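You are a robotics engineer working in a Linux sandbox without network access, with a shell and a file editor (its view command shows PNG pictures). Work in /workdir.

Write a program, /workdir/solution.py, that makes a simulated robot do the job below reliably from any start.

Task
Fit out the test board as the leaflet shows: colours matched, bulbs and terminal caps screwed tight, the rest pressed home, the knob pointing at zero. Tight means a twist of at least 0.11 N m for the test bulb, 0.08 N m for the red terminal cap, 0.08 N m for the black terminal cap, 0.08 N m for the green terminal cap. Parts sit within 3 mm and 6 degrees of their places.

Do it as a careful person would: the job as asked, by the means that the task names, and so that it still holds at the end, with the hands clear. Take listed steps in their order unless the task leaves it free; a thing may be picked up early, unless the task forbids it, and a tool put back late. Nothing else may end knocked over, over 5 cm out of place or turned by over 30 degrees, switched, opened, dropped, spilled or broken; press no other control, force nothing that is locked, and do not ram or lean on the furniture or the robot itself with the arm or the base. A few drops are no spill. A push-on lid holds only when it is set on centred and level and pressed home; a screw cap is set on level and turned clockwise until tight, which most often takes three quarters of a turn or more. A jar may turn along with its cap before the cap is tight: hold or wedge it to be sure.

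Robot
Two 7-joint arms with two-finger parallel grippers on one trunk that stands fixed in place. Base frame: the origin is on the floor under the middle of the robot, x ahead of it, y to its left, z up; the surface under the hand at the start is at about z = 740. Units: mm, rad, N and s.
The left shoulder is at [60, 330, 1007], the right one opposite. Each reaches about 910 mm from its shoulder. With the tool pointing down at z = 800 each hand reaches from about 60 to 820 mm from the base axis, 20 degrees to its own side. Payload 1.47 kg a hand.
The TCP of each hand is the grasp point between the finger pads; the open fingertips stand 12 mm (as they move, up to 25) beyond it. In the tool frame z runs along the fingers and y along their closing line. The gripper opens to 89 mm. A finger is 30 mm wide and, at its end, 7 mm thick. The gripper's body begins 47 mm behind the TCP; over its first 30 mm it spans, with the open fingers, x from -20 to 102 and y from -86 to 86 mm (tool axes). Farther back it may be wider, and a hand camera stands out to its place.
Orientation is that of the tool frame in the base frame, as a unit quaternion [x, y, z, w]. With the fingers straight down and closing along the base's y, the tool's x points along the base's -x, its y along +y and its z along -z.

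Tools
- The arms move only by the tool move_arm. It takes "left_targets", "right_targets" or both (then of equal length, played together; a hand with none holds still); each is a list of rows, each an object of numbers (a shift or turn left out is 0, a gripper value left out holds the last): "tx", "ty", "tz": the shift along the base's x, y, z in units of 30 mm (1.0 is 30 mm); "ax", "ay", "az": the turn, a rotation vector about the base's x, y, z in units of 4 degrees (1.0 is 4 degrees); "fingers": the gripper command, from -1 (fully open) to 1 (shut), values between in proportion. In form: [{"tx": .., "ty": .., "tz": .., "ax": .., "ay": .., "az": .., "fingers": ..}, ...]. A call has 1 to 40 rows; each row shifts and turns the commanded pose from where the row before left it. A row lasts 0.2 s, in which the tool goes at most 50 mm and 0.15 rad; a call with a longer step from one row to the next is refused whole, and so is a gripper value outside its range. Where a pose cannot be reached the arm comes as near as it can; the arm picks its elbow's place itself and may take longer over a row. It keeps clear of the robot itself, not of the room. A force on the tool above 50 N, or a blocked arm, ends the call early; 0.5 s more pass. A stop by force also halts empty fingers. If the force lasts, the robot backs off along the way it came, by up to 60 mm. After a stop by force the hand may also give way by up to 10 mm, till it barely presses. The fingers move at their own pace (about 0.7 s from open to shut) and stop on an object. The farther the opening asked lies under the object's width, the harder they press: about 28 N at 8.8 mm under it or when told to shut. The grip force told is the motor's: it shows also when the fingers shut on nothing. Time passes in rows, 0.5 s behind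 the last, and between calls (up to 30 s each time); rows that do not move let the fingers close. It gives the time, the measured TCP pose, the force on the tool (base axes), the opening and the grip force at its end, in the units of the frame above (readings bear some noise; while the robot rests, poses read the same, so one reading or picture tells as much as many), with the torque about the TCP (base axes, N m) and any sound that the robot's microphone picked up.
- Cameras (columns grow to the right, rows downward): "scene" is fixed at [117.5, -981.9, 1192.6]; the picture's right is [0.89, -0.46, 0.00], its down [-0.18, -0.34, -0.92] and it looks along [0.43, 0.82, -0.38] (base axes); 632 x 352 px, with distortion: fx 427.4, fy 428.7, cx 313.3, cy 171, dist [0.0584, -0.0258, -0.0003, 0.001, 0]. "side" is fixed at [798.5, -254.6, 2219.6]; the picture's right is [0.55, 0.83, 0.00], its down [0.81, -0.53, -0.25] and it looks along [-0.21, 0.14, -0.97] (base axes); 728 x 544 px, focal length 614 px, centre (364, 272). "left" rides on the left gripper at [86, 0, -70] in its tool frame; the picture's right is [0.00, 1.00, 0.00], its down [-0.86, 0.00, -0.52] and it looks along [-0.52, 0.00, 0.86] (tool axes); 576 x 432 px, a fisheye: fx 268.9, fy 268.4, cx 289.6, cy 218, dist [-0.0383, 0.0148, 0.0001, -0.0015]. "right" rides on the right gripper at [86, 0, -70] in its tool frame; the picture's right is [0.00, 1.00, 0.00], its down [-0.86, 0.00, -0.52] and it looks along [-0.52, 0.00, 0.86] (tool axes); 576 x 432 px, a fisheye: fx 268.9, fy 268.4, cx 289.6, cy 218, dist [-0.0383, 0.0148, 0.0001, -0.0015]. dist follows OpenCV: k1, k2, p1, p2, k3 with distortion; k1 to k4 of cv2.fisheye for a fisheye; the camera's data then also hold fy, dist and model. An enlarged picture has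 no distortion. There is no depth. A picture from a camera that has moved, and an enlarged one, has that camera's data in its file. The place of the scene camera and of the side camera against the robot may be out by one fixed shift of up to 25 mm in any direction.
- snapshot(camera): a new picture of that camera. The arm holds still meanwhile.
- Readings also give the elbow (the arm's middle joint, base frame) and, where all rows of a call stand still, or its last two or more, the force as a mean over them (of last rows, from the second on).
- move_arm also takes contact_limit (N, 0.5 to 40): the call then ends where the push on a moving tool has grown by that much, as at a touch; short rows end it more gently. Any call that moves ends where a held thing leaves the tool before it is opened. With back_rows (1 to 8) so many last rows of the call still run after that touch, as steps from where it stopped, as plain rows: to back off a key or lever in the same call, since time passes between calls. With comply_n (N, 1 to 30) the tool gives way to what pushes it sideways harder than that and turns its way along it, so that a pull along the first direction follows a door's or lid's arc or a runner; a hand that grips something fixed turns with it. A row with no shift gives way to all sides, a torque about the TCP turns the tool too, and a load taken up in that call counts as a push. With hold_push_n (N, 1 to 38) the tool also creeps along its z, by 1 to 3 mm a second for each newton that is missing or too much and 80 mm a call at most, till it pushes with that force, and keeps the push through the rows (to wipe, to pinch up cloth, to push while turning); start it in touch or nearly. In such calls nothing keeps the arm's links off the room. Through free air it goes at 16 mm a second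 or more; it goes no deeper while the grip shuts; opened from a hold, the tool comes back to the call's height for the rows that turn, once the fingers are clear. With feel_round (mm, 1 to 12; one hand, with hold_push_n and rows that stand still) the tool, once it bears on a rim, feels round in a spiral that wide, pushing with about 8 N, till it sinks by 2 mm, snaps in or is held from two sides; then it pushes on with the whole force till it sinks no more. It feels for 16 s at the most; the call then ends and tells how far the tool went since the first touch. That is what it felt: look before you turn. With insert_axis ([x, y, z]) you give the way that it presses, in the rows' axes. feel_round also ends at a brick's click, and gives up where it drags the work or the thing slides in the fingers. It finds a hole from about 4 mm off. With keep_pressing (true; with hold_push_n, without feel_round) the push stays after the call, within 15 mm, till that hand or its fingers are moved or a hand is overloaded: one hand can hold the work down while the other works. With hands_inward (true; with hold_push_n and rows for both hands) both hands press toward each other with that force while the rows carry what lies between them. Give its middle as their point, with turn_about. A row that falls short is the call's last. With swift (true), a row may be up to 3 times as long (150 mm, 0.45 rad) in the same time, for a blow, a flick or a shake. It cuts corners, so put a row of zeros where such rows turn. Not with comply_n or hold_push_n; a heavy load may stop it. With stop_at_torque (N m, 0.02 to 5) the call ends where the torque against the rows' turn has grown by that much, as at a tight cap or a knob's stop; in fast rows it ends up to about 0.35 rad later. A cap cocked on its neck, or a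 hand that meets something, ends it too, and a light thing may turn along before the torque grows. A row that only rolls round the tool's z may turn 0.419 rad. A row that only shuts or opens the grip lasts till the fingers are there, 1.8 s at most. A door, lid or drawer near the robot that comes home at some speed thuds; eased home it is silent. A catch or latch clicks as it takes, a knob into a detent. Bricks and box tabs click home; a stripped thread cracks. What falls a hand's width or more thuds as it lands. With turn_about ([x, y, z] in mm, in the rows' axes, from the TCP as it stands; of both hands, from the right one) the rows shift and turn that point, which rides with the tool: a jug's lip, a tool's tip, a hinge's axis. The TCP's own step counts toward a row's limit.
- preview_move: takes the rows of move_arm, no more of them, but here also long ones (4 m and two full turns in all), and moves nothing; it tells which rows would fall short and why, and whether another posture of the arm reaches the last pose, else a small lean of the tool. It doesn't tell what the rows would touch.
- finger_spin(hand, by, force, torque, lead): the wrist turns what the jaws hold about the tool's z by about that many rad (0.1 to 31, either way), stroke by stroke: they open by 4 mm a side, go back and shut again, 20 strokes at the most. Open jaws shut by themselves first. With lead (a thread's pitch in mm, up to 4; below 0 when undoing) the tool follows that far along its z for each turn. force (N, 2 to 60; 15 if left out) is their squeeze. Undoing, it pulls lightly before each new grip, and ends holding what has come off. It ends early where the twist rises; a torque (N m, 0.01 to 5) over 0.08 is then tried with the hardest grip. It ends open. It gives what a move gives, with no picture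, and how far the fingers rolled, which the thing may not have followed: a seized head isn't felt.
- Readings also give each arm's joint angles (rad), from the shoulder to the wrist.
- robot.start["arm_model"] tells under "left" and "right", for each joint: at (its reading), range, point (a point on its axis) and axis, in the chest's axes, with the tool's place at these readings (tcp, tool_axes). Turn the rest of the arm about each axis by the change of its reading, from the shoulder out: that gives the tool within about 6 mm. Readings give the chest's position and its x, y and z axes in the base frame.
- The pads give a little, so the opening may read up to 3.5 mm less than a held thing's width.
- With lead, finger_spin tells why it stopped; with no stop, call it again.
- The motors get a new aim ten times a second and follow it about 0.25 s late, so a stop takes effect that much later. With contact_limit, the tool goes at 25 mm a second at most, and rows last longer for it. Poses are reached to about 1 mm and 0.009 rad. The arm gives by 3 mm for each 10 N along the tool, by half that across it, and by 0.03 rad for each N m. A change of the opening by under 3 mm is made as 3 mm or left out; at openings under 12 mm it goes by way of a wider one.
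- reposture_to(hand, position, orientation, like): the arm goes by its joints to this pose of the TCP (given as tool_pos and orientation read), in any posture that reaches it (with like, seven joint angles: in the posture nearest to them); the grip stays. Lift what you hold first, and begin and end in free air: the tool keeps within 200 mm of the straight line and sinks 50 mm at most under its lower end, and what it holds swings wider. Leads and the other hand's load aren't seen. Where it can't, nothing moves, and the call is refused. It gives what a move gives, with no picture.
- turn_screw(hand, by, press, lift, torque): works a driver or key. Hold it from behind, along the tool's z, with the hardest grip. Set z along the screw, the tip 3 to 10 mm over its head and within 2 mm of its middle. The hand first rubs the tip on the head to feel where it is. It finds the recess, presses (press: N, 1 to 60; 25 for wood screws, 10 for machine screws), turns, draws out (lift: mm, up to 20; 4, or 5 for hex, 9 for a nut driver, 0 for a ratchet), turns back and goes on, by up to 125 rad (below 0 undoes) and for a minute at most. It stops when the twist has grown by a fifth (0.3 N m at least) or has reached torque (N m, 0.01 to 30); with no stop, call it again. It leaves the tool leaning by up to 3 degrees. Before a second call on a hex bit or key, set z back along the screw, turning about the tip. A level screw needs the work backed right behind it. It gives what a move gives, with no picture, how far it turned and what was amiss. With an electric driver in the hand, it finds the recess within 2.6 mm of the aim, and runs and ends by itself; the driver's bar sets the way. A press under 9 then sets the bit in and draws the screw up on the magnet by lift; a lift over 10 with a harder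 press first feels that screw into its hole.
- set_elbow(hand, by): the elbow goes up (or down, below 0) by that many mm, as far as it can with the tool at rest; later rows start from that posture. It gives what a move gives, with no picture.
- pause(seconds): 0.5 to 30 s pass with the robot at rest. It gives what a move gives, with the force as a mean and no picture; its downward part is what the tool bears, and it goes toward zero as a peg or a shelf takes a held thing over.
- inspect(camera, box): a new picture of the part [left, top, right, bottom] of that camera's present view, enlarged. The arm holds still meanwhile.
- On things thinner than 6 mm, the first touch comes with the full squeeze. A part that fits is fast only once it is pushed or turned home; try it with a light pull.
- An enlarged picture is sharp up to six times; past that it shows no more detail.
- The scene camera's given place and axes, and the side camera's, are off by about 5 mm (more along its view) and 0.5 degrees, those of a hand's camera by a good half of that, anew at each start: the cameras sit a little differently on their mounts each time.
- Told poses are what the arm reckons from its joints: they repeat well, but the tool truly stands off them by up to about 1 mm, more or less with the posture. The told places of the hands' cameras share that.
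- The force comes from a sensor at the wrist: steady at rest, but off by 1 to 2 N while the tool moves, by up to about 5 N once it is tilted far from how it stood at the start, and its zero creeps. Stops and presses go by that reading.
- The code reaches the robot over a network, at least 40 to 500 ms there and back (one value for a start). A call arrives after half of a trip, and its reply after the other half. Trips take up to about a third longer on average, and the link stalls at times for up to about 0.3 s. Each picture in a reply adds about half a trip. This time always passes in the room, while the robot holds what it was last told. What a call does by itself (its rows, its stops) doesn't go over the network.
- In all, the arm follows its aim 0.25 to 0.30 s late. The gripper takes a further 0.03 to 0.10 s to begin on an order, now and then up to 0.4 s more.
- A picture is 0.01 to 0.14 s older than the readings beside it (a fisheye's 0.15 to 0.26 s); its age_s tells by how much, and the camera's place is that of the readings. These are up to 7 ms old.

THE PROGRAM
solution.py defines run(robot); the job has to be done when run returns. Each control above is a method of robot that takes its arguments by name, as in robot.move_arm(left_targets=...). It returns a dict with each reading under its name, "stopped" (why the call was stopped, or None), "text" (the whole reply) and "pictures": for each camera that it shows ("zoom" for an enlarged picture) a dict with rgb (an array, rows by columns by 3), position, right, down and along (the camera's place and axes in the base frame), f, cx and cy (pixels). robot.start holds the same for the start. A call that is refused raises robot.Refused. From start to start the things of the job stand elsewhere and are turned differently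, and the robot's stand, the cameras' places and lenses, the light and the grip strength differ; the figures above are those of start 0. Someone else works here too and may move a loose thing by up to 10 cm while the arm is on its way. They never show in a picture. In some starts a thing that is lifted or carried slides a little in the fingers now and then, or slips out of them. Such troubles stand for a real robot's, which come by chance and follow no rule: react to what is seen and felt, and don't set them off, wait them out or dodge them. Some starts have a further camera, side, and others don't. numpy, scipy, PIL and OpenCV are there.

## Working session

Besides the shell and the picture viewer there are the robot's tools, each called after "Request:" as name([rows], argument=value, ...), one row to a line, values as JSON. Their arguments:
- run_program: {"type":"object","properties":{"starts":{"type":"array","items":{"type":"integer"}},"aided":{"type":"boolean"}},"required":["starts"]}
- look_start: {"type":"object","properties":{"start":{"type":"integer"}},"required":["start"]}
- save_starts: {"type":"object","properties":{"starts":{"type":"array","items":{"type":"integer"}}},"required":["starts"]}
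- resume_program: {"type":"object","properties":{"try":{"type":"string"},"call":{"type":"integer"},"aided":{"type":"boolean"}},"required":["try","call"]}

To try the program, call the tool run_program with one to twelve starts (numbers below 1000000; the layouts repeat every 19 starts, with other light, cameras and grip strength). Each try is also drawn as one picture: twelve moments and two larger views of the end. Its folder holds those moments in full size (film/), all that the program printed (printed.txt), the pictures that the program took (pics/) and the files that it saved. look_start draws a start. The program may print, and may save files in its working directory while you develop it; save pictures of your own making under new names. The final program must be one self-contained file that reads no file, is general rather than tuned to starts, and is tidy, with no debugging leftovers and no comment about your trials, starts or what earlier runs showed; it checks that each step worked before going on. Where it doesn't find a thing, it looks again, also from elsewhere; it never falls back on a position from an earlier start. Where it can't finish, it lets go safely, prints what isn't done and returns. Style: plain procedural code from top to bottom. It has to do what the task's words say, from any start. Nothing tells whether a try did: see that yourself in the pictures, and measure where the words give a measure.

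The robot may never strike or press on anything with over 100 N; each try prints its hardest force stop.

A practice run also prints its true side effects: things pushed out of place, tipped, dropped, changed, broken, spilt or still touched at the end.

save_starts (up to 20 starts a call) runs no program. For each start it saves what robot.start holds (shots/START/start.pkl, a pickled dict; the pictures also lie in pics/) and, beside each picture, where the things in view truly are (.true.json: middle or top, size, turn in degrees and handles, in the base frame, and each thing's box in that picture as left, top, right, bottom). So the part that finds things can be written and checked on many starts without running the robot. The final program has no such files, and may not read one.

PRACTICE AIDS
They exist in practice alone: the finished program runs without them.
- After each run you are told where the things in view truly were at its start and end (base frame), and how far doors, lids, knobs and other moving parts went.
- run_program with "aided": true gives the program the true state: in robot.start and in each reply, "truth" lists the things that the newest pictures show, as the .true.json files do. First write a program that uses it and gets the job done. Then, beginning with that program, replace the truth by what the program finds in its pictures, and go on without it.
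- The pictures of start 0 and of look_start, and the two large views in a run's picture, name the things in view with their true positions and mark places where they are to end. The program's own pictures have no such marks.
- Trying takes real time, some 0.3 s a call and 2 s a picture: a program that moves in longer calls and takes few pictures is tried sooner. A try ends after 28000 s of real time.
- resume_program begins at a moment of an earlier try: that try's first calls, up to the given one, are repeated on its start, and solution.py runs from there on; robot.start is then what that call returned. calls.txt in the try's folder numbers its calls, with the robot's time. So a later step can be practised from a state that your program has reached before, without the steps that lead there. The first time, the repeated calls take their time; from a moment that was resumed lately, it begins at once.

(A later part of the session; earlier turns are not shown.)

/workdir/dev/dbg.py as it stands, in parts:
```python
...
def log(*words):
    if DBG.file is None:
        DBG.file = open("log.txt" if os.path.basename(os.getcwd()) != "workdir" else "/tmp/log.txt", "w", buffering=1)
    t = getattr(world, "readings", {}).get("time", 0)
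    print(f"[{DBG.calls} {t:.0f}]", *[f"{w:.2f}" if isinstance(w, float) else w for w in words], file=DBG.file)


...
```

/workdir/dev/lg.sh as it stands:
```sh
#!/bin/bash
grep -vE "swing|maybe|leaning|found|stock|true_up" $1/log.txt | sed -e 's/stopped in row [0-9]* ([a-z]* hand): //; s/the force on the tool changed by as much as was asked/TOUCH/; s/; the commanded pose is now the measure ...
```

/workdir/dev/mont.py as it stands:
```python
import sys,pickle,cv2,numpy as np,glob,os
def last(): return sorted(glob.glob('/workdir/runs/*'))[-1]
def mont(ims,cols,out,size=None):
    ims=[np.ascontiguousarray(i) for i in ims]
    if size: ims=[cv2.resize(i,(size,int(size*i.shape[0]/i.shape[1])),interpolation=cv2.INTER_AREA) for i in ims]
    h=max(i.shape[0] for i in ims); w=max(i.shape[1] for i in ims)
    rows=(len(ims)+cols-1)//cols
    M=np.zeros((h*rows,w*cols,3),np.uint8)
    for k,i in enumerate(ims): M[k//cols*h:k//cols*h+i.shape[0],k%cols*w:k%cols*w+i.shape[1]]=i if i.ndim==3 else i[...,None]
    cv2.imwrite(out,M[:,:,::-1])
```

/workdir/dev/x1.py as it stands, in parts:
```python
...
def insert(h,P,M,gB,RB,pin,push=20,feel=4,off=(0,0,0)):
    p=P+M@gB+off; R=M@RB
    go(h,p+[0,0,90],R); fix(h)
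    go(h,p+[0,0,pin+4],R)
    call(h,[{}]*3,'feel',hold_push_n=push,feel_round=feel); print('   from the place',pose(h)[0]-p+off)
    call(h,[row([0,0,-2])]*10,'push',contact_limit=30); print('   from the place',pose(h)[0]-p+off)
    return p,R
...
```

Request:
run_program(starts=[90,61,63,64,65,66,67,68])

```text
start 90: the program ran to its end; ended at 2256 s after 910 calls; force stops 0; side effects: none; picture: runs/031_start90/film.png
truly, at the start (base frame, mm): test bulb middle [718.0, 431.0, 759.0], turned 6.0 degrees; test bulb middle [679.0, 300.0, 758.0], turned -49.0 degrees; fuse carrier middle [652.0, -396.0, 754.0], turned -126.0 degrees; fuse carrier middle [561.0, -314.0, 752.0], turned -115.0 degrees; black capacitor middle [661.0, 255.0, 776.0], turned -160.0 degrees; shorting link middle [518.0, 167.0, 746.0], turned -114.0 degrees; yellow capacitor middle [382.0, -159.0, 753.0], turned 72.0 degrees; shorting link middle [680.0, 175.0, 746.0], turned 110.0 degrees; blue capacitor middle [415.0, 161.0, 755.0], turned -151.0 degrees; shorting link middle [333.0, 246.0, 746.0], turned -36.0 degrees; red capacitor middle [358.0, 79.0, 756.0], turned -7.0 degrees; shorting link middle [395.0, 420.0, 746.0], turned -110.0 degrees; regulator knob middle [561.0, -407.0, 749.0], turned -61.0 degrees; orange lens middle [608.0, -517.0, 748.0], turned -158.0 degrees; green lens middle [472.0, -593.0, 748.0], turned 92.0 degrees; red terminal cap middle [476.0, -266.0, 749.0], turned 6.0 degrees
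truly, at the end (base frame, mm): test bulb middle [599.0, 85.0, 816.0], turned 57.0 degrees; test bulb middle [599.0, 5.0, 816.0], turned 103.0 degrees; fuse carrier middle [597.0, -145.0, 796.0], turned 90.0 degrees; fuse carrier middle [597.0, -200.0, 796.0], turned 90.0 degrees; black capacitor middle [531.0, 93.0, 805.0], turned -90.0 degrees; shorting link middle [448.0, -75.0, 793.0], turned -90.0 degrees; yellow capacitor middle [531.0, 37.0, 807.0], turned 90.0 degrees; shorting link middle [466.0, 37.0, 793.0], turned 90.0 degrees; blue capacitor middle [531.0, -18.0, 808.0], turned -90.0 degrees; shorting link middle [447.0, 93.0, 793.0], turned -90.0 degrees; red capacitor middle [531.0, -74.0, 810.0], turned -90.0 degrees; shorting link middle [467.0, -19.0, 793.0], turned 90.0 degrees; regulator knob middle [517.0, -149.0, 786.0], turned -89.0 degrees; orange lens middle [537.0, -211.0, 783.0], turned -157.0 degrees; green lens middle [499.0, -211.0, 783.0], turned 147.0 degrees; red terminal cap middle [451.0, -127.0, 791.0], turned -23.0 degrees
Setback: the black capacitor is not held as it should be
Setback: the black capacitor is not where it was
Setback: the bulb is not where it was
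The board is fitted out.
cpu 169

start 61: the program ran to its end; ended at 1972 s after 881 calls; force stops 0; side effects: none; picture: runs/031_start61/film.png
truly, at the start (base frame, mm): test bulb middle [739.0, 418.0, 764.0], turned -38.0 degrees; test bulb middle [852.0, 344.0, 759.0], turned -13.0 degrees; fuse carrier middle [683.0, -297.0, 754.0], turned -8.0 degrees; fuse carrier middle [404.0, -207.0, 752.0], turned -79.0 degrees; black capacitor middle [527.0, 312.0, 752.0], turned -75.0 degrees; shorting link middle [431.0, 601.0, 746.0], turned -40.0 degrees; yellow capacitor middle [667.0, 313.0, 753.0], turned 68.0 degrees; shorting link middle [513.0, 562.0, 746.0], turned -14.0 degrees; blue capacitor middle [714.0, 290.0, 755.0], turned 84.0 degrees; shorting link middle [652.0, 589.0, 746.0], turned 155.0 degrees; red capacitor middle [755.0, 545.0, 756.0], turned -58.0 degrees; shorting link middle [404.0, 267.0, 746.0], turned -24.0 degrees; regulator knob middle [476.0, -164.0, 749.0], turned -113.0 degrees; orange lens middle [394.0, -23.0, 748.0], turned -80.0 degrees; green lens middle [664.0, -378.0, 748.0], turned 96.0 degrees; red terminal cap middle [411.0, -102.0, 749.0], turned 99.0 degrees
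truly, at the end (base frame, mm): test bulb middle [649.0, 235.0, 816.0], turned 22.0 degrees; test bulb middle [649.0, 155.0, 816.0], turned -61.0 degrees; fuse carrier middle [647.0, -50.0, 796.0], turned 90.0 degrees; fuse carrier middle [646.0, 5.0, 796.0], turned -90.0 degrees; black capacitor middle [581.0, 243.0, 805.0], turned -90.0 degrees; shorting link middle [516.0, 187.0, 793.0], turned 89.0 degrees; yellow capacitor middle [581.0, 187.0, 807.0], turned -90.0 degrees; shorting link middle [497.0, 75.0, 793.0], turned -90.0 degrees; blue capacitor middle [581.0, 131.0, 808.0], turned 90.0 degrees; shorting link middle [516.0, 131.0, 793.0], turned 90.0 degrees; red capacitor middle [581.0, 75.0, 810.0], turned 90.0 degrees; shorting link middle [497.0, 243.0, 793.0], turned -90.0 degrees; regulator knob middle [567.0, 1.0, 786.0], turned -90.0 degrees; orange lens middle [587.0, -61.0, 783.0], turned -79.0 degrees; green lens middle [549.0, -61.0, 783.0], turned -83.0 degrees; red terminal cap middle [501.0, 23.0, 791.0], turned 107.0 degrees
Setback: the link could not be picked up
The board is fitted out.
cpu 122

start 63: the program ran to its end; ended at 1845 s after 782 calls; force stops 0; side effects: none; picture: runs/031_start63/film.png
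truly, at the start (base frame, mm): test bulb middle [560.0, 325.0, 782.0], turned -90.0 degrees; test bulb middle [701.0, 272.0, 759.0], turned 29.0 degrees; fuse carrier middle [311.0, -230.0, 752.0], turned 30.0 degrees; fuse carrier middle [536.0, -513.0, 752.0], turned 99.0 degrees; black capacitor middle [521.0, 432.0, 752.0], turned 160.0 degrees; shorting link middle [413.0, 159.0, 746.0], turned -106.0 degrees; yellow capacitor middle [305.0, 408.0, 753.0], turned 61.0 degrees; shorting link middle [288.0, 307.0, 746.0], turned 1.0 degrees; blue capacitor middle [440.0, 423.0, 755.0], turned 139.0 degrees; shorting link middle [699.0, 142.0, 746.0], turned 92.0 degrees; red capacitor middle [311.0, 151.0, 756.0], turned -118.0 degrees; shorting link middle [243.0, -94.0, 746.0], turned -173.0 degrees; regulator knob middle [356.0, -385.0, 749.0], turned -116.0 degrees; orange lens middle [542.0, -286.0, 748.0], turned 175.0 degrees; green lens middle [295.0, -379.0, 748.0], turned 96.0 degrees; red terminal cap middle [381.0, -297.0, 749.0], turned 61.0 degrees
truly, at the end (base frame, mm): test bulb middle [549.0, 85.0, 816.0], turned -114.0 degrees; test bulb middle [549.0, 5.0, 816.0], turned 13.0 degrees; fuse carrier middle [546.0, -145.0, 797.0], turned 90.0 degrees; fuse carrier middle [546.0, -200.0, 796.0], turned 90.0 degrees; black capacitor middle [481.0, 93.0, 805.0], turned 90.0 degrees; shorting link middle [398.0, -75.0, 793.0], turned -90.0 degrees; yellow capacitor middle [481.0, 37.0, 807.0], turned -90.0 degrees; shorting link middle [417.0, -19.0, 793.0], turned -90.0 degrees; blue capacitor middle [481.0, -19.0, 808.0], turned 90.0 degrees; shorting link middle [416.0, 37.0, 793.0], turned 90.0 degrees; red capacitor middle [481.0,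 -75.0, 810.0], turned -90.0 degrees; shorting link middle [397.0, 93.0, 793.0], turned 90.0 degrees; regulator knob middle [467.0, -149.0, 786.0], turned -89.0 degrees; orange lens middle [487.0, -211.0, 783.0], turned 175.0 degrees; green lens middle [449.0, -211.0, 783.0], turned 93.0 degrees; red terminal cap middle [401.0, -127.0, 791.0], turned 64.0 degrees
The board is fitted out.
cpu 127

start 64: the program ran to its end; ended at 1825 s after 900 calls; force stops 0; side effects: none; picture: runs/031_start64/film.png
truly, at the start (base frame, mm): test bulb middle [739.0, 583.0, 759.0], turned -154.0 degrees; test bulb middle [660.0, 385.0, 782.0], turned -90.0 degrees; fuse carrier middle [745.0, -139.0, 752.0], turned -22.0 degrees; fuse carrier middle [628.0, -386.0, 752.0], turned -176.0 degrees; black capacitor middle [397.0, 461.0, 752.0], turned -71.0 degrees; shorting link middle [414.0, 299.0, 746.0], turned -102.0 degrees; yellow capacitor middle [419.0, 51.0, 753.0], turned -97.0 degrees; shorting link middle [378.0, 384.0, 746.0], turned 44.0 degrees; blue capacitor middle [426.0, 224.0, 755.0], turned -111.0 degrees; shorting link middle [731.0, 328.0, 746.0], turned 74.0 degrees; red capacitor middle [468.0, 552.0, 756.0], turned 127.0 degrees; shorting link middle [727.0, 175.0, 746.0], turned 143.0 degrees; regulator knob middle [542.0, -297.0, 749.0], turned 94.0 degrees; orange lens middle [496.0, -252.0, 748.0], turned 27.0 degrees; green lens middle [447.0, -162.0, 748.0], turned 74.0 degrees; red terminal cap middle [414.0, -209.0, 749.0], turned -72.0 degrees
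truly, at the end (base frame, mm): test bulb middle [649.0, 155.0, 816.0], turned -130.0 degrees; test bulb middle [649.0, 235.0, 816.0], turned -115.0 degrees; fuse carrier middle [646.0, -50.0, 796.0], turned 90.0 degrees; fuse carrier middle [647.0, 5.0, 796.0], turned -90.0 degrees; black capacitor middle [581.0, 243.0, 805.0], turned -90.0 degrees; shorting link middle [517.0, 187.0, 793.0], turned 89.0 degrees; yellow capacitor middle [581.0, 187.0, 807.0], turned -90.0 degrees; shorting link middle [517.0, 131.0, 793.0], turned 90.0 degrees; blue capacitor middle [581.0, 131.0, 808.0], turned -90.0 degrees; shorting link middle [497.0, 243.0, 793.0], turned -90.0 degrees; red capacitor middle [581.0, 74.0, 810.0], turned 90.0 degrees; shorting link middle [497.0, 75.0, 793.0], turned -90.0 degrees; regulator knob middle [567.0, 1.0, 786.0], turned -90.0 degrees; orange lens middle [587.0, -61.0, 783.0], turned 28.0 degrees; green lens middle [549.0, -61.0, 783.0], turned 104.0 degrees; red terminal cap middle [501.0, 23.0, 791.0], turned -44.0 degrees
Setback: the yellow capacitor could not be picked up
Setback: the blue capacitor could not be picked up
The board is fitted out.
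cpu 139

start 65: the program ran to its end; ended at 2053 s after 836 calls; force stops 0; side effects: none; picture: runs/031_start65/film.png
truly, at the start (base frame, mm): test bulb middle [841.0, 262.0, 759.0], turned -34.0 degrees; test bulb middle [734.0, 290.0, 758.0], turned 61.0 degrees; fuse carrier middle [386.0, -307.0, 752.0], turned -2.0 degrees; fuse carrier middle [442.0, -244.0, 752.0], turned -168.0 degrees; black capacitor middle [795.0, 411.0, 752.0], turned 11.0 degrees; shorting link middle [390.0, 282.0, 746.0], turned 10.0 degrees; yellow capacitor middle [473.0, 530.0, 753.0], turned 178.0 degrees; shorting link middle [433.0, 39.0, 746.0], turned -15.0 degrees; blue capacitor middle [578.0, 536.0, 755.0], turned -82.0 degrees; shorting link middle [422.0, 124.0, 746.0], turned 123.0 degrees; red capacitor middle [676.0, 527.0, 756.0], turned 21.0 degrees; shorting link middle [412.0, 205.0, 746.0], turned 176.0 degrees; regulator knob middle [517.0, -247.0, 749.0], turned -103.0 degrees; orange lens middle [374.0, -106.0, 748.0], turned -131.0 degrees; green lens middle [440.0, -330.0, 748.0], turned -178.0 degrees; red terminal cap middle [420.0, -68.0, 749.0], turned 101.0 degrees
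truly, at the end (base frame, mm): test bulb middle [649.0, 105.0, 816.0], turned 38.0 degrees; test bulb middle [649.0, 185.0, 816.0], turned 10.0 degrees; fuse carrier middle [647.0, -100.0, 796.0], turned 90.0 degrees; fuse carrier middle [647.0, -45.0, 796.0], turned 90.0 degrees; black capacitor middle [581.0, 194.0, 805.0], turned 90.0 degrees; shorting link middle [517.0, 81.0, 793.0], turned -90.0 degrees; yellow capacitor middle [581.0, 137.0, 807.0], turned 90.0 degrees; shorting link middle [497.0, 25.0, 793.0], turned 90.0 degrees; blue capacitor middle [581.0, 81.0, 808.0], turned 90.0 degrees; shorting link middle [497.0, 193.0, 793.0], turned -90.0 degrees; red capacitor middle [581.0, 25.0, 810.0], turned 90.0 degrees; shorting link middle [517.0, 137.0, 793.0], turned -90.0 degrees; regulator knob middle [567.0, -49.0, 786.0], turned -90.0 degrees; orange lens middle [587.0, -111.0, 783.0], turned -11.0 degrees; green lens middle [549.0, -111.0, 783.0], turned -121.0 degrees; red terminal cap middle [501.0, -27.0, 791.0], turned 104.0 degrees
The board is fitted out.
cpu 124

start 66: the program ran to its end; ended at 1962 s after 902 calls; force stops 0; side effects: none; picture: runs/031_start66/film.png
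truly, at the start (base frame, mm): test bulb middle [586.0, 373.0, 759.0], turned 166.0 degrees; test bulb middle [710.0, 185.0, 782.0], turned -90.0 degrees; fuse carrier middle [662.0, -323.0, 752.0], turned -21.0 degrees; fuse carrier middle [459.0, -184.0, 752.0], turned -6.0 degrees; black capacitor middle [570.0, 131.0, 752.0], turned 87.0 degrees; shorting link middle [820.0, 228.0, 746.0], turned -123.0 degrees; yellow capacitor middle [627.0, 129.0, 753.0], turned 116.0 degrees; shorting link middle [846.0, 157.0, 746.0], turned 150.0 degrees; blue capacitor middle [450.0, 113.0, 755.0], turned -2.0 degrees; shorting link middle [766.0, 117.0, 746.0], turned -109.0 degrees; red capacitor middle [412.0, 39.0, 756.0], turned 105.0 degrees; shorting link middle [836.0, 70.0, 746.0], turned 149.0 degrees; regulator knob middle [598.0, -436.0, 749.0], turned -74.0 degrees; orange lens middle [469.0, -288.0, 748.0], turned -107.0 degrees; green lens middle [442.0, -328.0, 748.0], turned -145.0 degrees; red terminal cap middle [516.0, -332.0, 749.0], turned -114.0 degrees
truly, at the end (base frame, mm): test bulb middle [699.0, -45.0, 816.0], turned -46.0 degrees; test bulb middle [699.0, 35.0, 816.0], turned -83.0 degrees; fuse carrier middle [697.0, -250.0, 796.0], turned 90.0 degrees; fuse carrier middle [697.0, -195.0, 796.0], turned 90.0 degrees; black capacitor middle [631.0, 43.0, 805.0], turned -90.0 degrees; shorting link middle [567.0, -13.0, 793.0], turned -90.0 degrees; yellow capacitor middle [631.0, -13.0, 807.0], turned 90.0 degrees; shorting link middle [547.0, 43.0, 793.0], turned -90.0 degrees; blue capacitor middle [631.0, -67.0, 808.0], turned -90.0 degrees; shorting link middle [548.0, -125.0, 793.0], turned -90.0 degrees; red capacitor middle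 [631.0, -124.0, 810.0], turned 90.0 degrees; shorting link middle [567.0, -69.0, 793.0], turned -90.0 degrees; regulator knob middle [617.0, -199.0, 786.0], turned -90.0 degrees; orange lens middle [637.0, -261.0, 783.0], turned -137.0 degrees; green lens middle [599.0, -261.0, 783.0], turned -85.0 degrees; red terminal cap middle [551.0, -177.0, 791.0], turned -77.0 degrees
Setback: the link could not be picked up
Setback: the link had to be dragged free
Setback: the link could not be picked up
The board is fitted out.
cpu 108

start 67: the program ran to its end; ended at 2046 s after 858 calls; force stops 0; side effects: none; picture: runs/031_start67/film.png
truly, at the start (base frame, mm): test bulb middle [510.0, 325.0, 782.0], turned -90.0 degrees; test bulb middle [591.0, 153.0, 759.0], turned 43.0 degrees; fuse carrier middle [572.0, -285.0, 752.0], turned -84.0 degrees; fuse carrier middle [602.0, -135.0, 752.0], turned 12.0 degrees; black capacitor middle [373.0, 154.0, 752.0], turned -27.0 degrees; shorting link middle [413.0, 407.0, 746.0], turned -75.0 degrees; yellow capacitor middle [675.0, 285.0, 753.0], turned -142.0 degrees; shorting link middle [240.0, 315.0, 746.0], turned -78.0 degrees; blue capacitor middle [596.0, 261.0, 755.0], turned -93.0 degrees; shorting link middle [263.0, 35.0, 746.0], turned 40.0 degrees; red capacitor middle [232.0, 418.0, 756.0], turned -84.0 degrees; shorting link middle [501.0, 178.0, 746.0], turned 38.0 degrees; regulator knob middle [351.0, -394.0, 749.0], turned 79.0 degrees; orange lens middle [245.0, -166.0, 748.0], turned -135.0 degrees; green lens middle [613.0, -365.0, 748.0], turned 129.0 degrees; red terminal cap middle [278.0, -370.0, 749.0], turned -97.0 degrees
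truly, at the end (base frame, mm): test bulb middle [499.0, 85.0, 816.0], turned -112.0 degrees; test bulb middle [499.0, 5.0, 816.0], turned 49.0 degrees; fuse carrier middle [496.0, -145.0, 796.0], turned -90.0 degrees; fuse carrier middle [496.0, -200.0, 797.0], turned -90.0 degrees; black capacitor middle [431.0, 93.0, 805.0], turned -90.0 degrees; shorting link middle [366.0, 37.0, 793.0], turned 90.0 degrees; yellow capacitor middle [431.0, 37.0, 807.0], turned 90.0 degrees; shorting link middle [367.0, -19.0, 793.0], turned -90.0 degrees; blue capacitor middle [431.0, -19.0, 808.0], turned 90.0 degrees; shorting link middle [347.0, 93.0, 793.0], turned -90.0 degrees; red capacitor middle [431.0, -75.0, 810.0], turned -90.0 degrees; shorting link middle [348.0, -75.0, 793.0], turned -90.0 degrees; regulator knob middle [417.0, -149.0, 786.0], turned -93.0 degrees; orange lens middle [437.0, -211.0, 783.0], turned -106.0 degrees; green lens middle [399.0, -211.0, 783.0], turned 126.0 degrees; red terminal cap middle [351.0, -127.0, 791.0], turned -87.0 degrees
Setback: the yellow capacitor did not go in
Setback: the knob slipped out of the fingers
The board is fitted out.
cpu 166

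start 68: the program ran to its end; ended at 2130 s after 897 calls; force stops 0; side effects: none; picture: runs/031_start68/film.png
truly, at the start (base frame, mm): test bulb middle [684.0, 473.0, 759.0], turned -114.0 degrees; test bulb middle [633.0, 231.0, 758.0], turned -149.0 degrees; fuse carrier middle [760.0, -61.0, 752.0], turned 63.0 degrees; fuse carrier middle [471.0, -407.0, 752.0], turned 51.0 degrees; black capacitor middle [756.0, 337.0, 752.0], turned -100.0 degrees; shorting link middle [426.0, 205.0, 746.0], turned 15.0 degrees; yellow capacitor middle [503.0, 452.0, 753.0], turned -53.0 degrees; shorting link middle [367.0, 408.0, 746.0], turned -130.0 degrees; blue capacitor middle [418.0, 509.0, 755.0], turned 32.0 degrees; shorting link middle [762.0, 139.0, 746.0], turned 5.0 degrees; red capacitor middle [568.0, 480.0, 756.0], turned -89.0 degrees; shorting link middle [415.0, 418.0, 746.0], turned 43.0 degrees; regulator knob middle [574.0, -328.0, 749.0], turned -78.0 degrees; orange lens middle [672.0, -454.0, 748.0], turned -162.0 degrees; green lens middle [765.0, -129.0, 748.0], turned 153.0 degrees; red terminal cap middle [491.0, -271.0, 749.0], turned -47.0 degrees
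truly, at the end (base frame, mm): test bulb middle [649.0, 135.0, 816.0], turned -95.0 degrees; test bulb middle [649.0, 55.0, 816.0], turned -12.0 degrees; fuse carrier middle [647.0, -150.0, 796.0], turned 90.0 degrees; fuse carrier middle [647.0, -95.0, 796.0], turned 90.0 degrees; black capacitor middle [581.0, 143.0, 805.0], turned 90.0 degrees; shorting link middle [497.0, 143.0, 793.0], turned -90.0 degrees; yellow capacitor middle [581.0, 87.0, 807.0], turned 90.0 degrees; shorting link middle [516.0, 31.0, 793.0], turned -90.0 degrees; blue capacitor middle [581.0, 31.0, 808.0], turned 90.0 degrees; shorting link middle [516.0, 87.0, 793.0], turned -90.0 degrees; red capacitor middle [581.0, -24.0, 810.0], turned 90.0 degrees; shorting link middle [498.0, -25.0, 793.0], turned -90.0 degrees; regulator knob middle [567.0, -99.0, 786.0], turned -89.0 degrees; orange lens middle [587.0, -161.0, 783.0], turned -131.0 degrees; green lens middle [549.0, -161.0, 783.0], turned 96.0 degrees; red terminal cap middle [501.0, -77.0, 791.0], turned 19.0 degrees
Setback: the fuse slipped out of the fingers
Setback: the bulb is not where it was
Setback: the blue capacitor did not go in
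The board is fitted out.
cpu 174
```

```bash
cd /workdir && cp -r dev/src dev/src_031 2>/dev/null; cat > dev/ends.py <<'EOF'
"""last picture of each try of a run, and the screw results"""
import cv2,numpy as np,sys,glob,os,re
sys.path.insert(0,'/workdir/dev')
from mont import mont
ims=[]
for run in sys.argv[1:]:
  for d in sorted(glob.glob(f'/workdir/runs/{run}_*')):
    f=sorted(glob.glob(d+'/pics/*.png'),key=lambda f:int(os.path.basename(f).split('_')[0]))[-1]
    im=cv2.imread(f)[:,:,::-1].copy()
    cv2.putText(im,os.path.basename(d),(10,40),0,1.2,(255,255,0),2)
    ims.append(im)
    t=open(d+'/log.txt').read()
    print(os.path.basename(d),re.findall(r"fingers rolled: (-?[\d.]+)",t),len(re.findall("rose to the torque",t)))
mont(ims,4,'/workdir/pics/a.png',360)
EOF
python3 dev/ends.py 031; bash dev/lg.sh runs/031_start90 | grep -vE "pins|bore|examine" | head -42 | cut -c1-150; for s in 64 61 66; do echo == $s; bash dev/lg.sh runs/031_start$s | grep -vE "pins|bore|examine" | grep -B4 -A4 "could not be picked" | cut -c1-150; done
```

```text
031_start61 ['18.309', '18.85', '0.017', '18.151', '18.326', '18.675'] 5
031_start63 ['18.134', '17.959', '17.959', '18.5', '0.192', '18.5', '0.175'] 5
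031_start64 ['17.959', '18.5', '0.017', '18.431', '18.151', '18.134'] 5
031_start65 ['18.274', '17.82', '18.431', '18.343', '17.994'] 5
031_start66 ['17.82', '18.675', '0.733', '18.343', '18.169', '18.169'] 5
031_start67 ['18.5', '0.035', '17.994', '18.151', '18.151', '18.413'] 5
031_start68 ['18.5', '0.035', '17.82', '18.675', '17.82', '18.5', '0.192'] 5
031_start90 ['18.5', '0.035', '17.82', '18.675', '0.035', '18.5', '0.035', '18.151', '0.367'] 5
[50 82] table 294.00 996.00 -658.00 548.00 leaflet [ 735.55 -188. 767.84 236. ] racks [array([519.23, 287.41, 284.15, 169. ]), array([ 699.38, -336.79
[70 125] table 296.00 994.00 -654.00 544.00 leaflet [ 734.87 -184. 763.57 232. ] racks [array([517.02, 283.32, 285.02, 169.54]), array([ 699.7 , -333.
[70 125] HOLD [[ 0.35 0.61 -0.71]
 [541.84 273.17 783.61]]
[74 167] right {cl5} [541. 273.7 785.7] F [0.1, -0.4, 0.9] w 0.00 TOUCH
[84 182] PICK black capacitor left axial [660.96 315.35 774.52] cost 0.19 z [ 0.01 0. -1. ] w 24.92 42.92
[87 216] hover black capacitor fit 0.85 0.88 moved [-0.65 -0.96 0.54] [ 0.26 0.53 -89.82]
[88 222] left {cl5} [660.2 314.7 804.7] F [0.0, 0.0, -0.3] w 42.70 
[90 232] rocked [659.3 318.1 807.6] [ 5.4 2.9 -17.2] [-4.7 -2.8 27.7]
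[95 246] rocked [659.8 313.6 801.6] [ 3. 2.8 -18.9] [-2.6 -2.6 27.2]
[100 262] rocked [658.6 312.7 799.5] [ 2.1 1.6 -18.9] [-1.8 -1.6 27.3]
[105 278] rocked [658.6 313.7 805.3] [ -0.3 1.3 -20.4] [-1.8 -1. 29.5]
[110 294] rocked [660. 314.9 800.4] [ -1.5 -1.3 -18.4] [-0.2 0.7 26.3]
[115 309] rocked [658.2 314.8 806.2] [ -0.7 -0.9 -19.8] [-0.8 0. 28.6]
[120 323] rocked [662.3 314.5 809.5] [ 0. -0.2 -0.2] [-1.2 -5.9 27.1]
[123 330] PASS black capacitor left axial
[130 345] grip black capacitor left 2 fit 0.23 foot moved [-7.15 -0.56 0.17] turned [ 0.16 -3.04 -1.98] SLID
[130 345] SETBACK the black capacitor is not held as it should be
[131 345] grip black capacitor left 1 fit 0.38 foot moved [-5.45 0. -5.59] turned [ 0. -10.82 0. ] SLID
[131 345] PUT black capacitor left [350. -4. 748.78] z [-0. 0. -1.]
[134 354] grip black capacitor left 1 fit 0.35 foot moved [-4.72 0. -3.72] turned [ 0. -5.7 0. ] SLID
[135 359] left {cl4} [352.6 -6.3 793.5] F [-0.1, -0.1, -0.3] w 24.80 
[137 362] PICK black capacitor left axial [350. -4. 767.28] cost 0.08 z [-0. 0. -1.] w 24.97 42.97
[140 367] hover black capacitor fit 0.85 0.18 moved [4.12 0.79 0.03] [ 0.03 0.11 -89.78]
[140 367] SETBACK the black capacitor is not where it was
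[197 465] table 294.00 994.00 -654.00 544.00 leaflet [ 735.23 -184. 759.35 228. ] racks [array([520.9 , 310.21, 305.92, 204.54]), array([ 700.37, -333
[197 465] PICK fuse right carry [ 651.67 -395.78 754.39] cost 19.97 z [-0.02 -0.02 -1. ] w 54.00 72.00
[200 477] hover fuse fit 1.01 1.19 moved [ 0.67 0.7 -0.02] [ 0.01 -0.03 0.07]
[202 484] right {cl5} [ 653.2 -393.5 768.2] F [0.3, -0.3, 0.6] w 65.50 
[205 488] grip fuse right 1 fit 1.31 foot moved [-0.55 0. 0.77] turned [ 0. 0.12 -0. ] 
[205 488] PUT fuse right [352.85 -69.06 753.47] z [-0.05 -0.09 -0.99]
[208 494] grip fuse right 1 fit 1.19 foot moved [-0.38 0. 0.69] turned [-0. -0.05 0. ] 
[209 498] right {cl4} [352.8 -71.7 768.8] F [-0.1, -0.6, 1.2] w 53.90 TOUCH
[211 502] PICK fuse left side [350. -74. 751.61] cost 12.43 z [ 0.15 0.27 -0.95] w 54.00 72.00
[215 512] hover fuse fit 1.01 1.41 moved [ 1.17 -1.97 0.23] [-0.05 0.02 0.18]
[216 517] left {cl5} [354.6 -69. 768.4] F [-0.3, 0.0, 0.5] w 71.80 
[218 521] PASS fuse left side
[223 528] grip fuse left 2 fit 0.73 foot moved [ 0.94 0.47 -0. ] turned [ 0.04 3.63 -0.02] 
[224 535] right {cl5} [430.8 -27.7 938.1] F [0.2, -0.5, 0.9] w 59.80 
[229 541] grip fuse right 2 fit 0.99 foot moved [0.55 0.62 0.42] turned [-0.18 0.55 -0.03] 
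[229 541] SET fuse right [ 597.01 -144.84 789.78] cost 0.25
[231 544] grip fuse right 1 fit 1.39 foot moved [-0.37 -0. 0.14] turned [-0. -0.39 0. ] 
== 64
[301 668] seated black capacitor 0.82 [-0.33 -0.28 1.05] [-0.18 -0.38 0.14]
[301 668] PICK yellow capacitor right side [418.99 51.5 753.78] cost 7.51 z [ 0. 0. -1.] w 27.00 45.00
[303 671] hover yellow capacitor fit 0.98 1.14 moved [ 1.18 -0.16 0.52] [-0.93 -0.06 -0.73]
[305 677] right {cl5} [421.4 62.8 770.2] F [0.4, 0.0, -0.4] w 38.40 
[308 682] SETBACK the yellow capacitor could not be picked up
[315 688] PICK yellow capacitor right side [393.22 -44.04 755.58] cost 7.86 z [-0.01 -0.03 -1. ] w 27.00 45.00
[318 704] hover yellow capacitor fit 1.03 1.26 moved [ 0.43 0.83 -0.26] [ 0.67 -0.41 0.1 ]
[319 709] right {cl5} [398.5 -32.7 771. ] F [0.0, 0.4, -0.1] w 45.10 
[321 712] PASS yellow capacitor right side
--
[355 761] seated yellow capacitor 1.12 [0.37 0.17 1.56] [0.01 0.15 0.02]
[355 761] PICK blue capacitor right carry [425.5 224.09 754.89] cost 22.42 z [ 0. 0. -1.] w 29.89 41.89
[359 768] hover blue capacitor fit 1.18 1.39 moved [ 1.24 -1.02 0.13] [-0.58 0.1 -0.86]
[361 773] right {cl5} [425.8 219.8 786.6] F [0.3, 0.6, 0.0] w 44.50 TOUCH
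[363 776] SETBACK the blue capacitor could not be picked up
[370 783] PICK blue capacitor right carry [426.44 223.41 754.69] cost 23.44 z [ 0. 0. -1.] w 29.89 47.89
[373 790] hover blue capacitor fit 1.09 1.26 moved [-0.12 -0.09 0.2 ] [ 2.95 9.7 -0.02]
[374 795] right {cl5} [419.4 203.4 770.5] F [0.2, 0.2, -0.1] w 48.00 
[377 798] grip blue capacitor right 1 fit 1.34 foot moved [0.11 0. 0.15] turned [-0. 0.14 -0. ] 
== 61
[546 1176] seated link 1.38 [-0.17 0.06 -0.45] [-0.04 -0.08 0.01]
[546 1176] PICK link left side [513.06 561.53 745.97] cost 8.90 z [-0. -0. -1.] w 29.00 47.00
[549 1179] hover link fit 1.33 1.54 moved [-0.2 -1.44 -0.13] [-0.05 -0.18 0.06]
[550 1184] left {cl5} [523.6 556. 766.6] F [0.3, 1.0, 0.2] w 47.10 
[553 1190] SETBACK the link could not be picked up
[560 1198] PICK link left side [430.74 600.41 746.05] cost 9.05 z [ 0. -0. -1.] w 29.00 47.00
[563 1204] hover link fit 1.30 1.55 moved [-0.57 -0.18 -0.1 ] [-0.15 -0.25 -0.19]
[564 1209] left {cl5} [439.3 593.4 766.4] F [0.5, 0.6, 0.3] w 46.80 
[566 1213] PASS link left side
== 66
[558 1185] left {cl4} [482.6 125.6 769.2] F [-0.6, -0.4, 0.5] w 28.90 TOUCH
[560 1188] PICK link right side [476. 122. 745.96] cost 8.79 z [-0. -0. -1.] w 29.00 47.00
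[563 1195] hover link fit 1.29 1.51 moved [-0.52 -0.46 -0.2 ] [ 0.19 -0.32 -0.24]
[564 1198] right {cl5} [485. 125.7 780.7] F [0.1, -0.8, 0.2] w 48.80 TOUCH
[566 1202] SETBACK the link could not be picked up
[573 1209] PICK link right carry [476.09 122.03 746.05] cost 20.82 z [-0. -0. -1.] w 29.00 47.00
[576 1214] hover link fit 1.22 1.49 moved [-0.82 -0.66 -0.09] [ 0.14 -0.29 0.03]
[577 1219] right {cl5} [469.7 118.9 765.9] F [0.1, -0.3, -0.4] w 47.10 
[580 1222] grip link right 1 fit 1.06 foot moved [0.07 0. 0.1 ] turned [ 0. 0.96 -0. ] 
--
[656 1355] left {cl4} [471.1 124.9 766.6] F [0.3, 0.7, 0.7] w 28.90 TOUCH
[658 1358] PICK link right side [476. 122. 745.96] cost 9.08 z [ 0. -0. -1.] w 29.00 47.00
[662 1366] hover link fit 1.13 1.59 moved [ 1.57 -0.13 -0.03] [ 0.02 0.2 -0.05]
[663 1370] right {cl5} [468.4 127.5 773.1] F [-0.4, -1.0, 0.1] w 48.80 TOUCH
[665 1373] SETBACK the link could not be picked up
[672 1381] PICK link left carry [476.43 121.74 745.99] cost 20.77 z [ 0. -0. -1.] w 29.00 47.00
[676 1390] hover link fit 1.29 1.48 moved [-0.19 0.92 -0.19] [-0.13 0.05 0.37]
[677 1396] left {cl5} [480.7 119.1 766.8] F [0.2, 0.5, 0.1] w 48.10 
[680 1399] grip link left 1 fit 1.19 foot moved [-0.16 -0. 0.34] turned [-0. -0.58 -0. ] 
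```

View /workdir/pics/a.png

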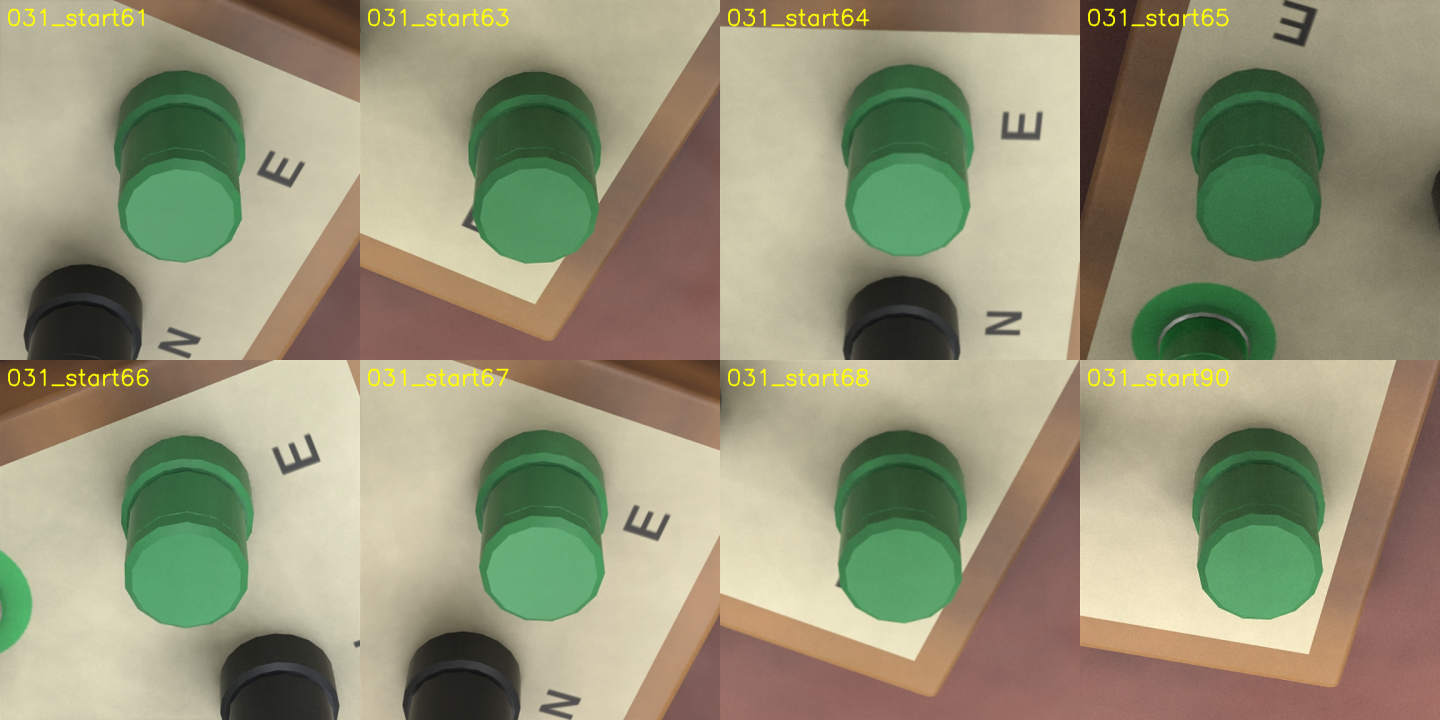

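```bash
cd /workdir && cat dev/ev.py; python3 dev/ev.py runs/031_start90 380 4 130 131 134 140; cat dev/src/f_fit.py
```

```text
import sys; sys.path.insert(0,'/workdir/dev')
from data import *
K={k.name:k for k in S.KINDS}
def events(run):
    out=[]
    with open(run+'/events.pkl','rb') as f:
        while True:
            try: out.append(pickle.load(f))
            except EOFError: return out
def setup(run):
    V=load(run); files=sorted(glob.glob(run+'/pics/*_zoom.png'),key=lambda f:int(f.split('/')[-1].split('_')[0]))
    def get(k):
        V[k].rgb=cv2.imread(files[k])[:,:,::-1].copy(); return V[k]
    me=W.mount_error; W.cast={}; S.balance_colours([get(k) for k in range(24)]); W.mount_error=me
    return get
def label(im,t): cv2.putText(im,t,(2,11),0,0.38,(255,255,0),1,cv2.LINE_AA); return im
if __name__=='__main__':
    run,size,cols=sys.argv[1],int(sys.argv[2]),int(sys.argv[3]); get=setup(run); calls=[int(a) for a in sys.argv[4:]]
    ims=[label(draw(get(k),K[e['kind']],e['pose'],size),f"{e['call']} {e['name']} {e['fit']:.2f}") for e in events(run) if e['call'] in calls for k in e['views']]
    mont(ims,cols,'/workdir/pics/a.png')


# ---------------------------------------------------------------- fitting a part's edges to pictures

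PROFILE_STEP = 0.2
ROLLS = np.arange(-90, 90, 2)


def hidden(points, camera, body):
    """Which points a convex solid hides from a camera, all in the solid's frame."""
    height = points @ body.planes[:, :3].T + body.planes[:, 3] + 0.05
    rate = (camera - points) @ body.planes[:, :3].T + 1e-9
    crossing = -height / rate
    return np.where(rate < 0, crossing, 0).max(1) < np.where(rate > 0, crossing, 1).min(1)


def visible_edges(kind, place, view):
    """The numbers of the edge samples that a view shows, and which of those lie on a solid's outline."""
    edges, camera = kind.edges, eye(view)[:3, 3]
    local = apply(inverse(place), camera)
    facing = np.einsum("nfk,nk->nf", edges.faces, local - edges.points) > 0
    rim = facing[:, 0] != facing[:, 1]
    crease = facing.all(1) & ((edges.faces[:, 0] * edges.faces[:, 1]).sum(1) < 0.75) & (kind.family != "lens")
    points = apply(place, edges.points)
    chosen = np.flatnonzero((rim | crease) & (points[:, 2] > world.fixtures[cells(points)] - 2))
    for number, body in enumerate(kind.solids):
        chosen = chosen[(edges.solid[chosen] == number) | ~hidden(edges.points[chosen], local, body)]
    for hand_pose, width in view.hands.values():
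        if np.linalg.norm(hand_pose[:3, 3] - place[:3, 3]) < 200:
            for body in finger_solids(width):
                points = apply(inverse(hand_pose) @ place, edges.points[chosen])
                chosen = chosen[~hidden(points, apply(inverse(hand_pose), camera), body)]
    pixels = project(view, apply(place, edges.points[chosen]))
    chosen = chosen[((pixels > 4) & (pixels < np.array(view.rgb.shape[1::-1]) - 5)).all(1)]
    return chosen, rim[chosen]


def edge_profiles(kind, place, view, axes, reach):
    """For each visible edge sample: how it moves across its edge for small moves about the axes,
    how much the picture looks like that edge at each distance across, and its weight."""
    chosen, rim = visible_edges(kind, place, view)
    count = int(reach / PROFILE_STEP)
    if len(chosen) < 5:
        return np.zeros((0, 6)), np.zeros((0, 2 * count + 1)), np.zeros(0)
    edges = kind.edges
    points = apply(place, edges.points[chosen])
    pixels = project(view, points)
    scale = view.f / apply(inverse(eye(view)), points)[:, 2:]
    along = project(view, apply(place, edges.points[chosen] + edges.along[chosen])) - pixels
    weight = edges.length[chosen] * np.minimum(np.linalg.norm(along / scale, axis=1), 1)
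    along = unit(along)
    across = along[:, ::-1] * [1, -1]
    outward = project(view, apply(place, edges.points[chosen] + edges.faces[chosen].sum(1))) - pixels
    across *= np.where((across * outward).sum(1, keepdims=True) < 0, -1, 1)
    moves = [project(view, apply(axes @ small_move(change) @ inverse(axes), points)) - pixels for change in np.eye(6)]
    slopes = np.einsum("jnk,nk->nj", moves, across / scale)

    blur = max(0.2 * float(np.median(scale)), 0.8)
    smooth = cv2.GaussianBlur(np.float32(view.rgb), (0, 0), blur)
    line = pixels[:, None] + PROFILE_STEP * np.arange(-count, count + 1)[:, None] * (scale * across)[:, None]

    def tone_at(offset):
        where = np.float32(line + offset[:, None])
        return tones(view, cv2.remap(smooth, where, None, cv2.INTER_LINEAR, borderMode=cv2.BORDER_REPLICATE))

    sharp, skew = (np.linalg.norm((tone_at(blur * way) - tone_at(-blur * way)) * [1.5, 1.5, 1], axis=-1)
                   for way in (across, along))
    crest = sharp / (cv2.dilate(sharp, np.ones((1, 7))) + 1e-6)
    score = crest ** 2 * sharp ** 2 / (sharp ** 2 + 2 * skew ** 2 + 0.07 ** 2)
    tone = tone_at(0 * across)
    step_out = np.r_[np.ones(7), 0, -np.ones(7)][None] / 14
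    for number, body in enumerate(kind.solids):
        own = rim & (edges.solid[chosen] == number)
        if own.any():
            score[own] += cv2.filter2D(np.float64(likeness(tone[own], body.colour)), -1, step_out)
        if body.colour != kind.colour:
            weight[own] *= 1.5
    return slopes, score, weight


def refine(kind, place, sights, axes, spread):
    """The pose near this one whose edges fit the pictures best, and how well they fit.

    Each sight is a view and the pose, in that view, of the frame in which place and axes are given.
    The spread tells how far the pose may be off along and about the axes, in mm and degrees.
    """
    random = np.random.default_rng(0)
    spread, total, fit, most = np.array(spread, float), np.zeros(6), 0.0, 0.0
    for share in (1, 0.5, 0.2) if sights else ():
        reach = min(2.5 * share * (spread[:3].max() + spread[3:].max() / 3), 12) + 2
        slopes, score, weight = (np.concatenate(a) for a in zip(*(
            edge_profiles(kind, base @ place, view, base @ axes, reach) for view, base in sights)))
        if weight.sum() < 15:
            return place, 0.0
        most = max(most, weight.sum())  # a pose gains nothing by hiding its edges
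        weight, rows = weight / most, np.arange(len(weight))
        mean, scatter = np.zeros(6), np.diag(spread * share)
        for softness in (0.6, 0.5, 0.4, 0.3, 0.3, 0.2, 0.2, 0.15):
            soft = cv2.GaussianBlur(score, (21, 1), softness * (0.5 + share) / PROFILE_STEP)
            trials = mean + random.standard_normal((900 if softness == 0.6 else 250, 6)) @ scatter.T
            columns = np.clip((trials @ slopes.T / PROFILE_STEP + soft.shape[1] / 2).astype(int), 0, soft.shape[1] - 1)
            fits_of_trials = soft[rows, columns] @ weight
            best = np.argsort(0.008 * (((total + trials) / spread) ** 2).sum(1) - fits_of_trials)[:25]
            scatter = np.linalg.cholesky(1.3 * np.cov(trials[best].T) + np.diag((0.01 * spread) ** 2))
            mean, fit = trials[best[:12]].mean(0), fits_of_trials[best[:12]].mean()
        place, total = axes @ small_move(mean) @ inverse(axes) @ place, total + mean
    return place, float(fit)


def pin_scores(kind, place, view):
    """For each of the ROLLS of a capacitor: how much a view shows thin things just where its pins would be."""
    foot = apply(place, -4 * Z)
    zoom = 4 * apply(inverse(eye(view)), foot)[2] / view.f
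    corner = project(view, foot) * zoom - 64
    crop = cv2.warpAffine(view.rgb, np.column_stack([zoom * np.eye(2), -corner]), (128, 128), borderMode=cv2.BORDER_REPLICATE)
    crop = cv2.GaussianBlur(crop, (0, 0), 0.8)
    odd = np.linalg.norm(tones(view, crop) - tones(view, cv2.medianBlur(crop, 35)), axis=-1)
    odd = np.float32(odd / (odd + 0.12))
    behind, scores = apply(inverse(place), eye(view)[:3, 3])[2] > 0, []
    for roll in ROLLS:
        body, *two_pins = (project(view, apply(place @ turn(Z, roll), s.points)) * zoom - corner - 4 for s in kind.solids)
        mask = paint(paint(np.zeros((120, 120), np.float32), two_pins[0], 1), two_pins[1], 1)
        if behind:
            paint(mask, body, 0)
        pattern = mask - cv2.GaussianBlur(mask, (0, 0), 6)
        scores.append((cv2.matchTemplate(odd, pattern, cv2.TM_CCORR).max() - 0.04 * mask.sum()) / 16)
    return np.array(scores)


def find_pins(kind, place, views, doubt=np.inf):
    """A capacitor's pose rolled, and turned end for end if need be, so that its pins are where the views show them.

    The doubt tells by about how many degrees its roll may be off.
    """
    ends = [place, end_for_end(kind, place)]
    scores = np.array([sum((pin_scores(kind, end, view) for view in views), 0 * ROLLS) for end in ends])
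    end, roll = np.unravel_index((scores + [[1], [0]] - (ROLLS / doubt) ** 2).argmax(), scores.shape)
    log("    pins", scores.max(1), ROLLS[scores[0].argmax()], ROLLS[roll])  #DBG
    return ends[end] @ turn(Z, ROLLS[roll])


def end_for_end(kind, place):
    return place @ shift(kind.top * Z) @ turn(X, 180)


def bore_score(kind, place, view):
    """How much darker than its rim a view shows the middle of a part's foot, less a half of what a bore gives."""
    if unit(apply(inverse(place), eye(view)[:3, 3]))[2] > -0.3:
        return 0.0
    rings = lathe([(r, 0) for r in (np.array([0.3, 0.55, 0.8, 1.25, 1.3]) * (6 if kind.family == "lens" else 3.2))])
    pixels = np.float32(project(view, apply(place, rings))).reshape(5, -1, 2)
    brightness = tones(view, cv2.remap(view.rgb, pixels, None, cv2.INTER_LINEAR, borderMode=cv2.BORDER_REPLICATE))[..., 2]
    log("      bore", kind.name, view.number, float(unit(apply(inverse(place), eye(view)[:3, 3]))[2]), float(np.median(brightness[3:]) - np.percentile(brightness[:3], 30)))  #DBG
    return np.median(brightness[3:]) - np.percentile(brightness[:3], 30) - 0.4


def find_bore(kind, place, views):
    """A small part's pose, turned end for end if the views show its bore at the other end."""
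    return max((place, end_for_end(kind, place)), key=lambda end: sum(bore_score(kind, end, view) for view in views))


def aim_pointer(place, view):
    """The knob's pose turned about its axis so that its x follows the thin white line on its top."""
    x, y = np.mgrid[-20:20.1:0.2, -20:20.1:0.2]
    top = np.stack([x, y, np.full(x.shape, KNOB.top)], -1)
    grey = cv2.remap(np.float32(view.rgb.mean(2)), np.float32(project(view, apply(place, top))), None, cv2.INTER_LINEAR)
    thin = cv2.morphologyEx(grey, cv2.MORPH_TOPHAT, np.ones((25, 25))) * (np.hypot(x, y) < 14.5)
    labels = cv2.connectedComponents(np.uint8(thin >= np.percentile(thin[np.hypot(x, y) < 10], 98) / 2))[1]
    line = top[labels == np.bincount(labels[np.hypot(x, y) < 10])[1:].argmax() + 1]
    along = np.linalg.eigh(np.cov(line.T))[1][:, -1]
    return place @ frame(along * np.sign(along @ line.mean(0)), Z)Traceback (most recent call last):
  File "/workdir/dev/ev.py", line 19, in <module>
    ims=[label(draw(get(k),K[e['kind']],e['pose'],size),f"{e['call']} {e['name']} {e['fit']:.2f}") for e in events(run) if e['call'] in calls for k in e['views']]
               ~~~~^^^^^^^^^^^^^^^^^^^^^^^^^^^^^^^^^^^^
  File "/workdir/dev/data.py", line 22, in draw
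    ch,rim=S.visible_edges(kind,place,v)
           ~~~~~~~~~~~~~~~^^^^^^^^^^^^^^
  File "/workdir/solution.py", line 978, in visible_edges
    chosen = np.flatnonzero((rim | crease) & (points[:, 2] > world.fixtures[cells(points)] - 2))
                                                             ^^^^^^^^^^^^^^
AttributeError: 'types.SimpleNamespace' object has no attribute 'fixtures'
```

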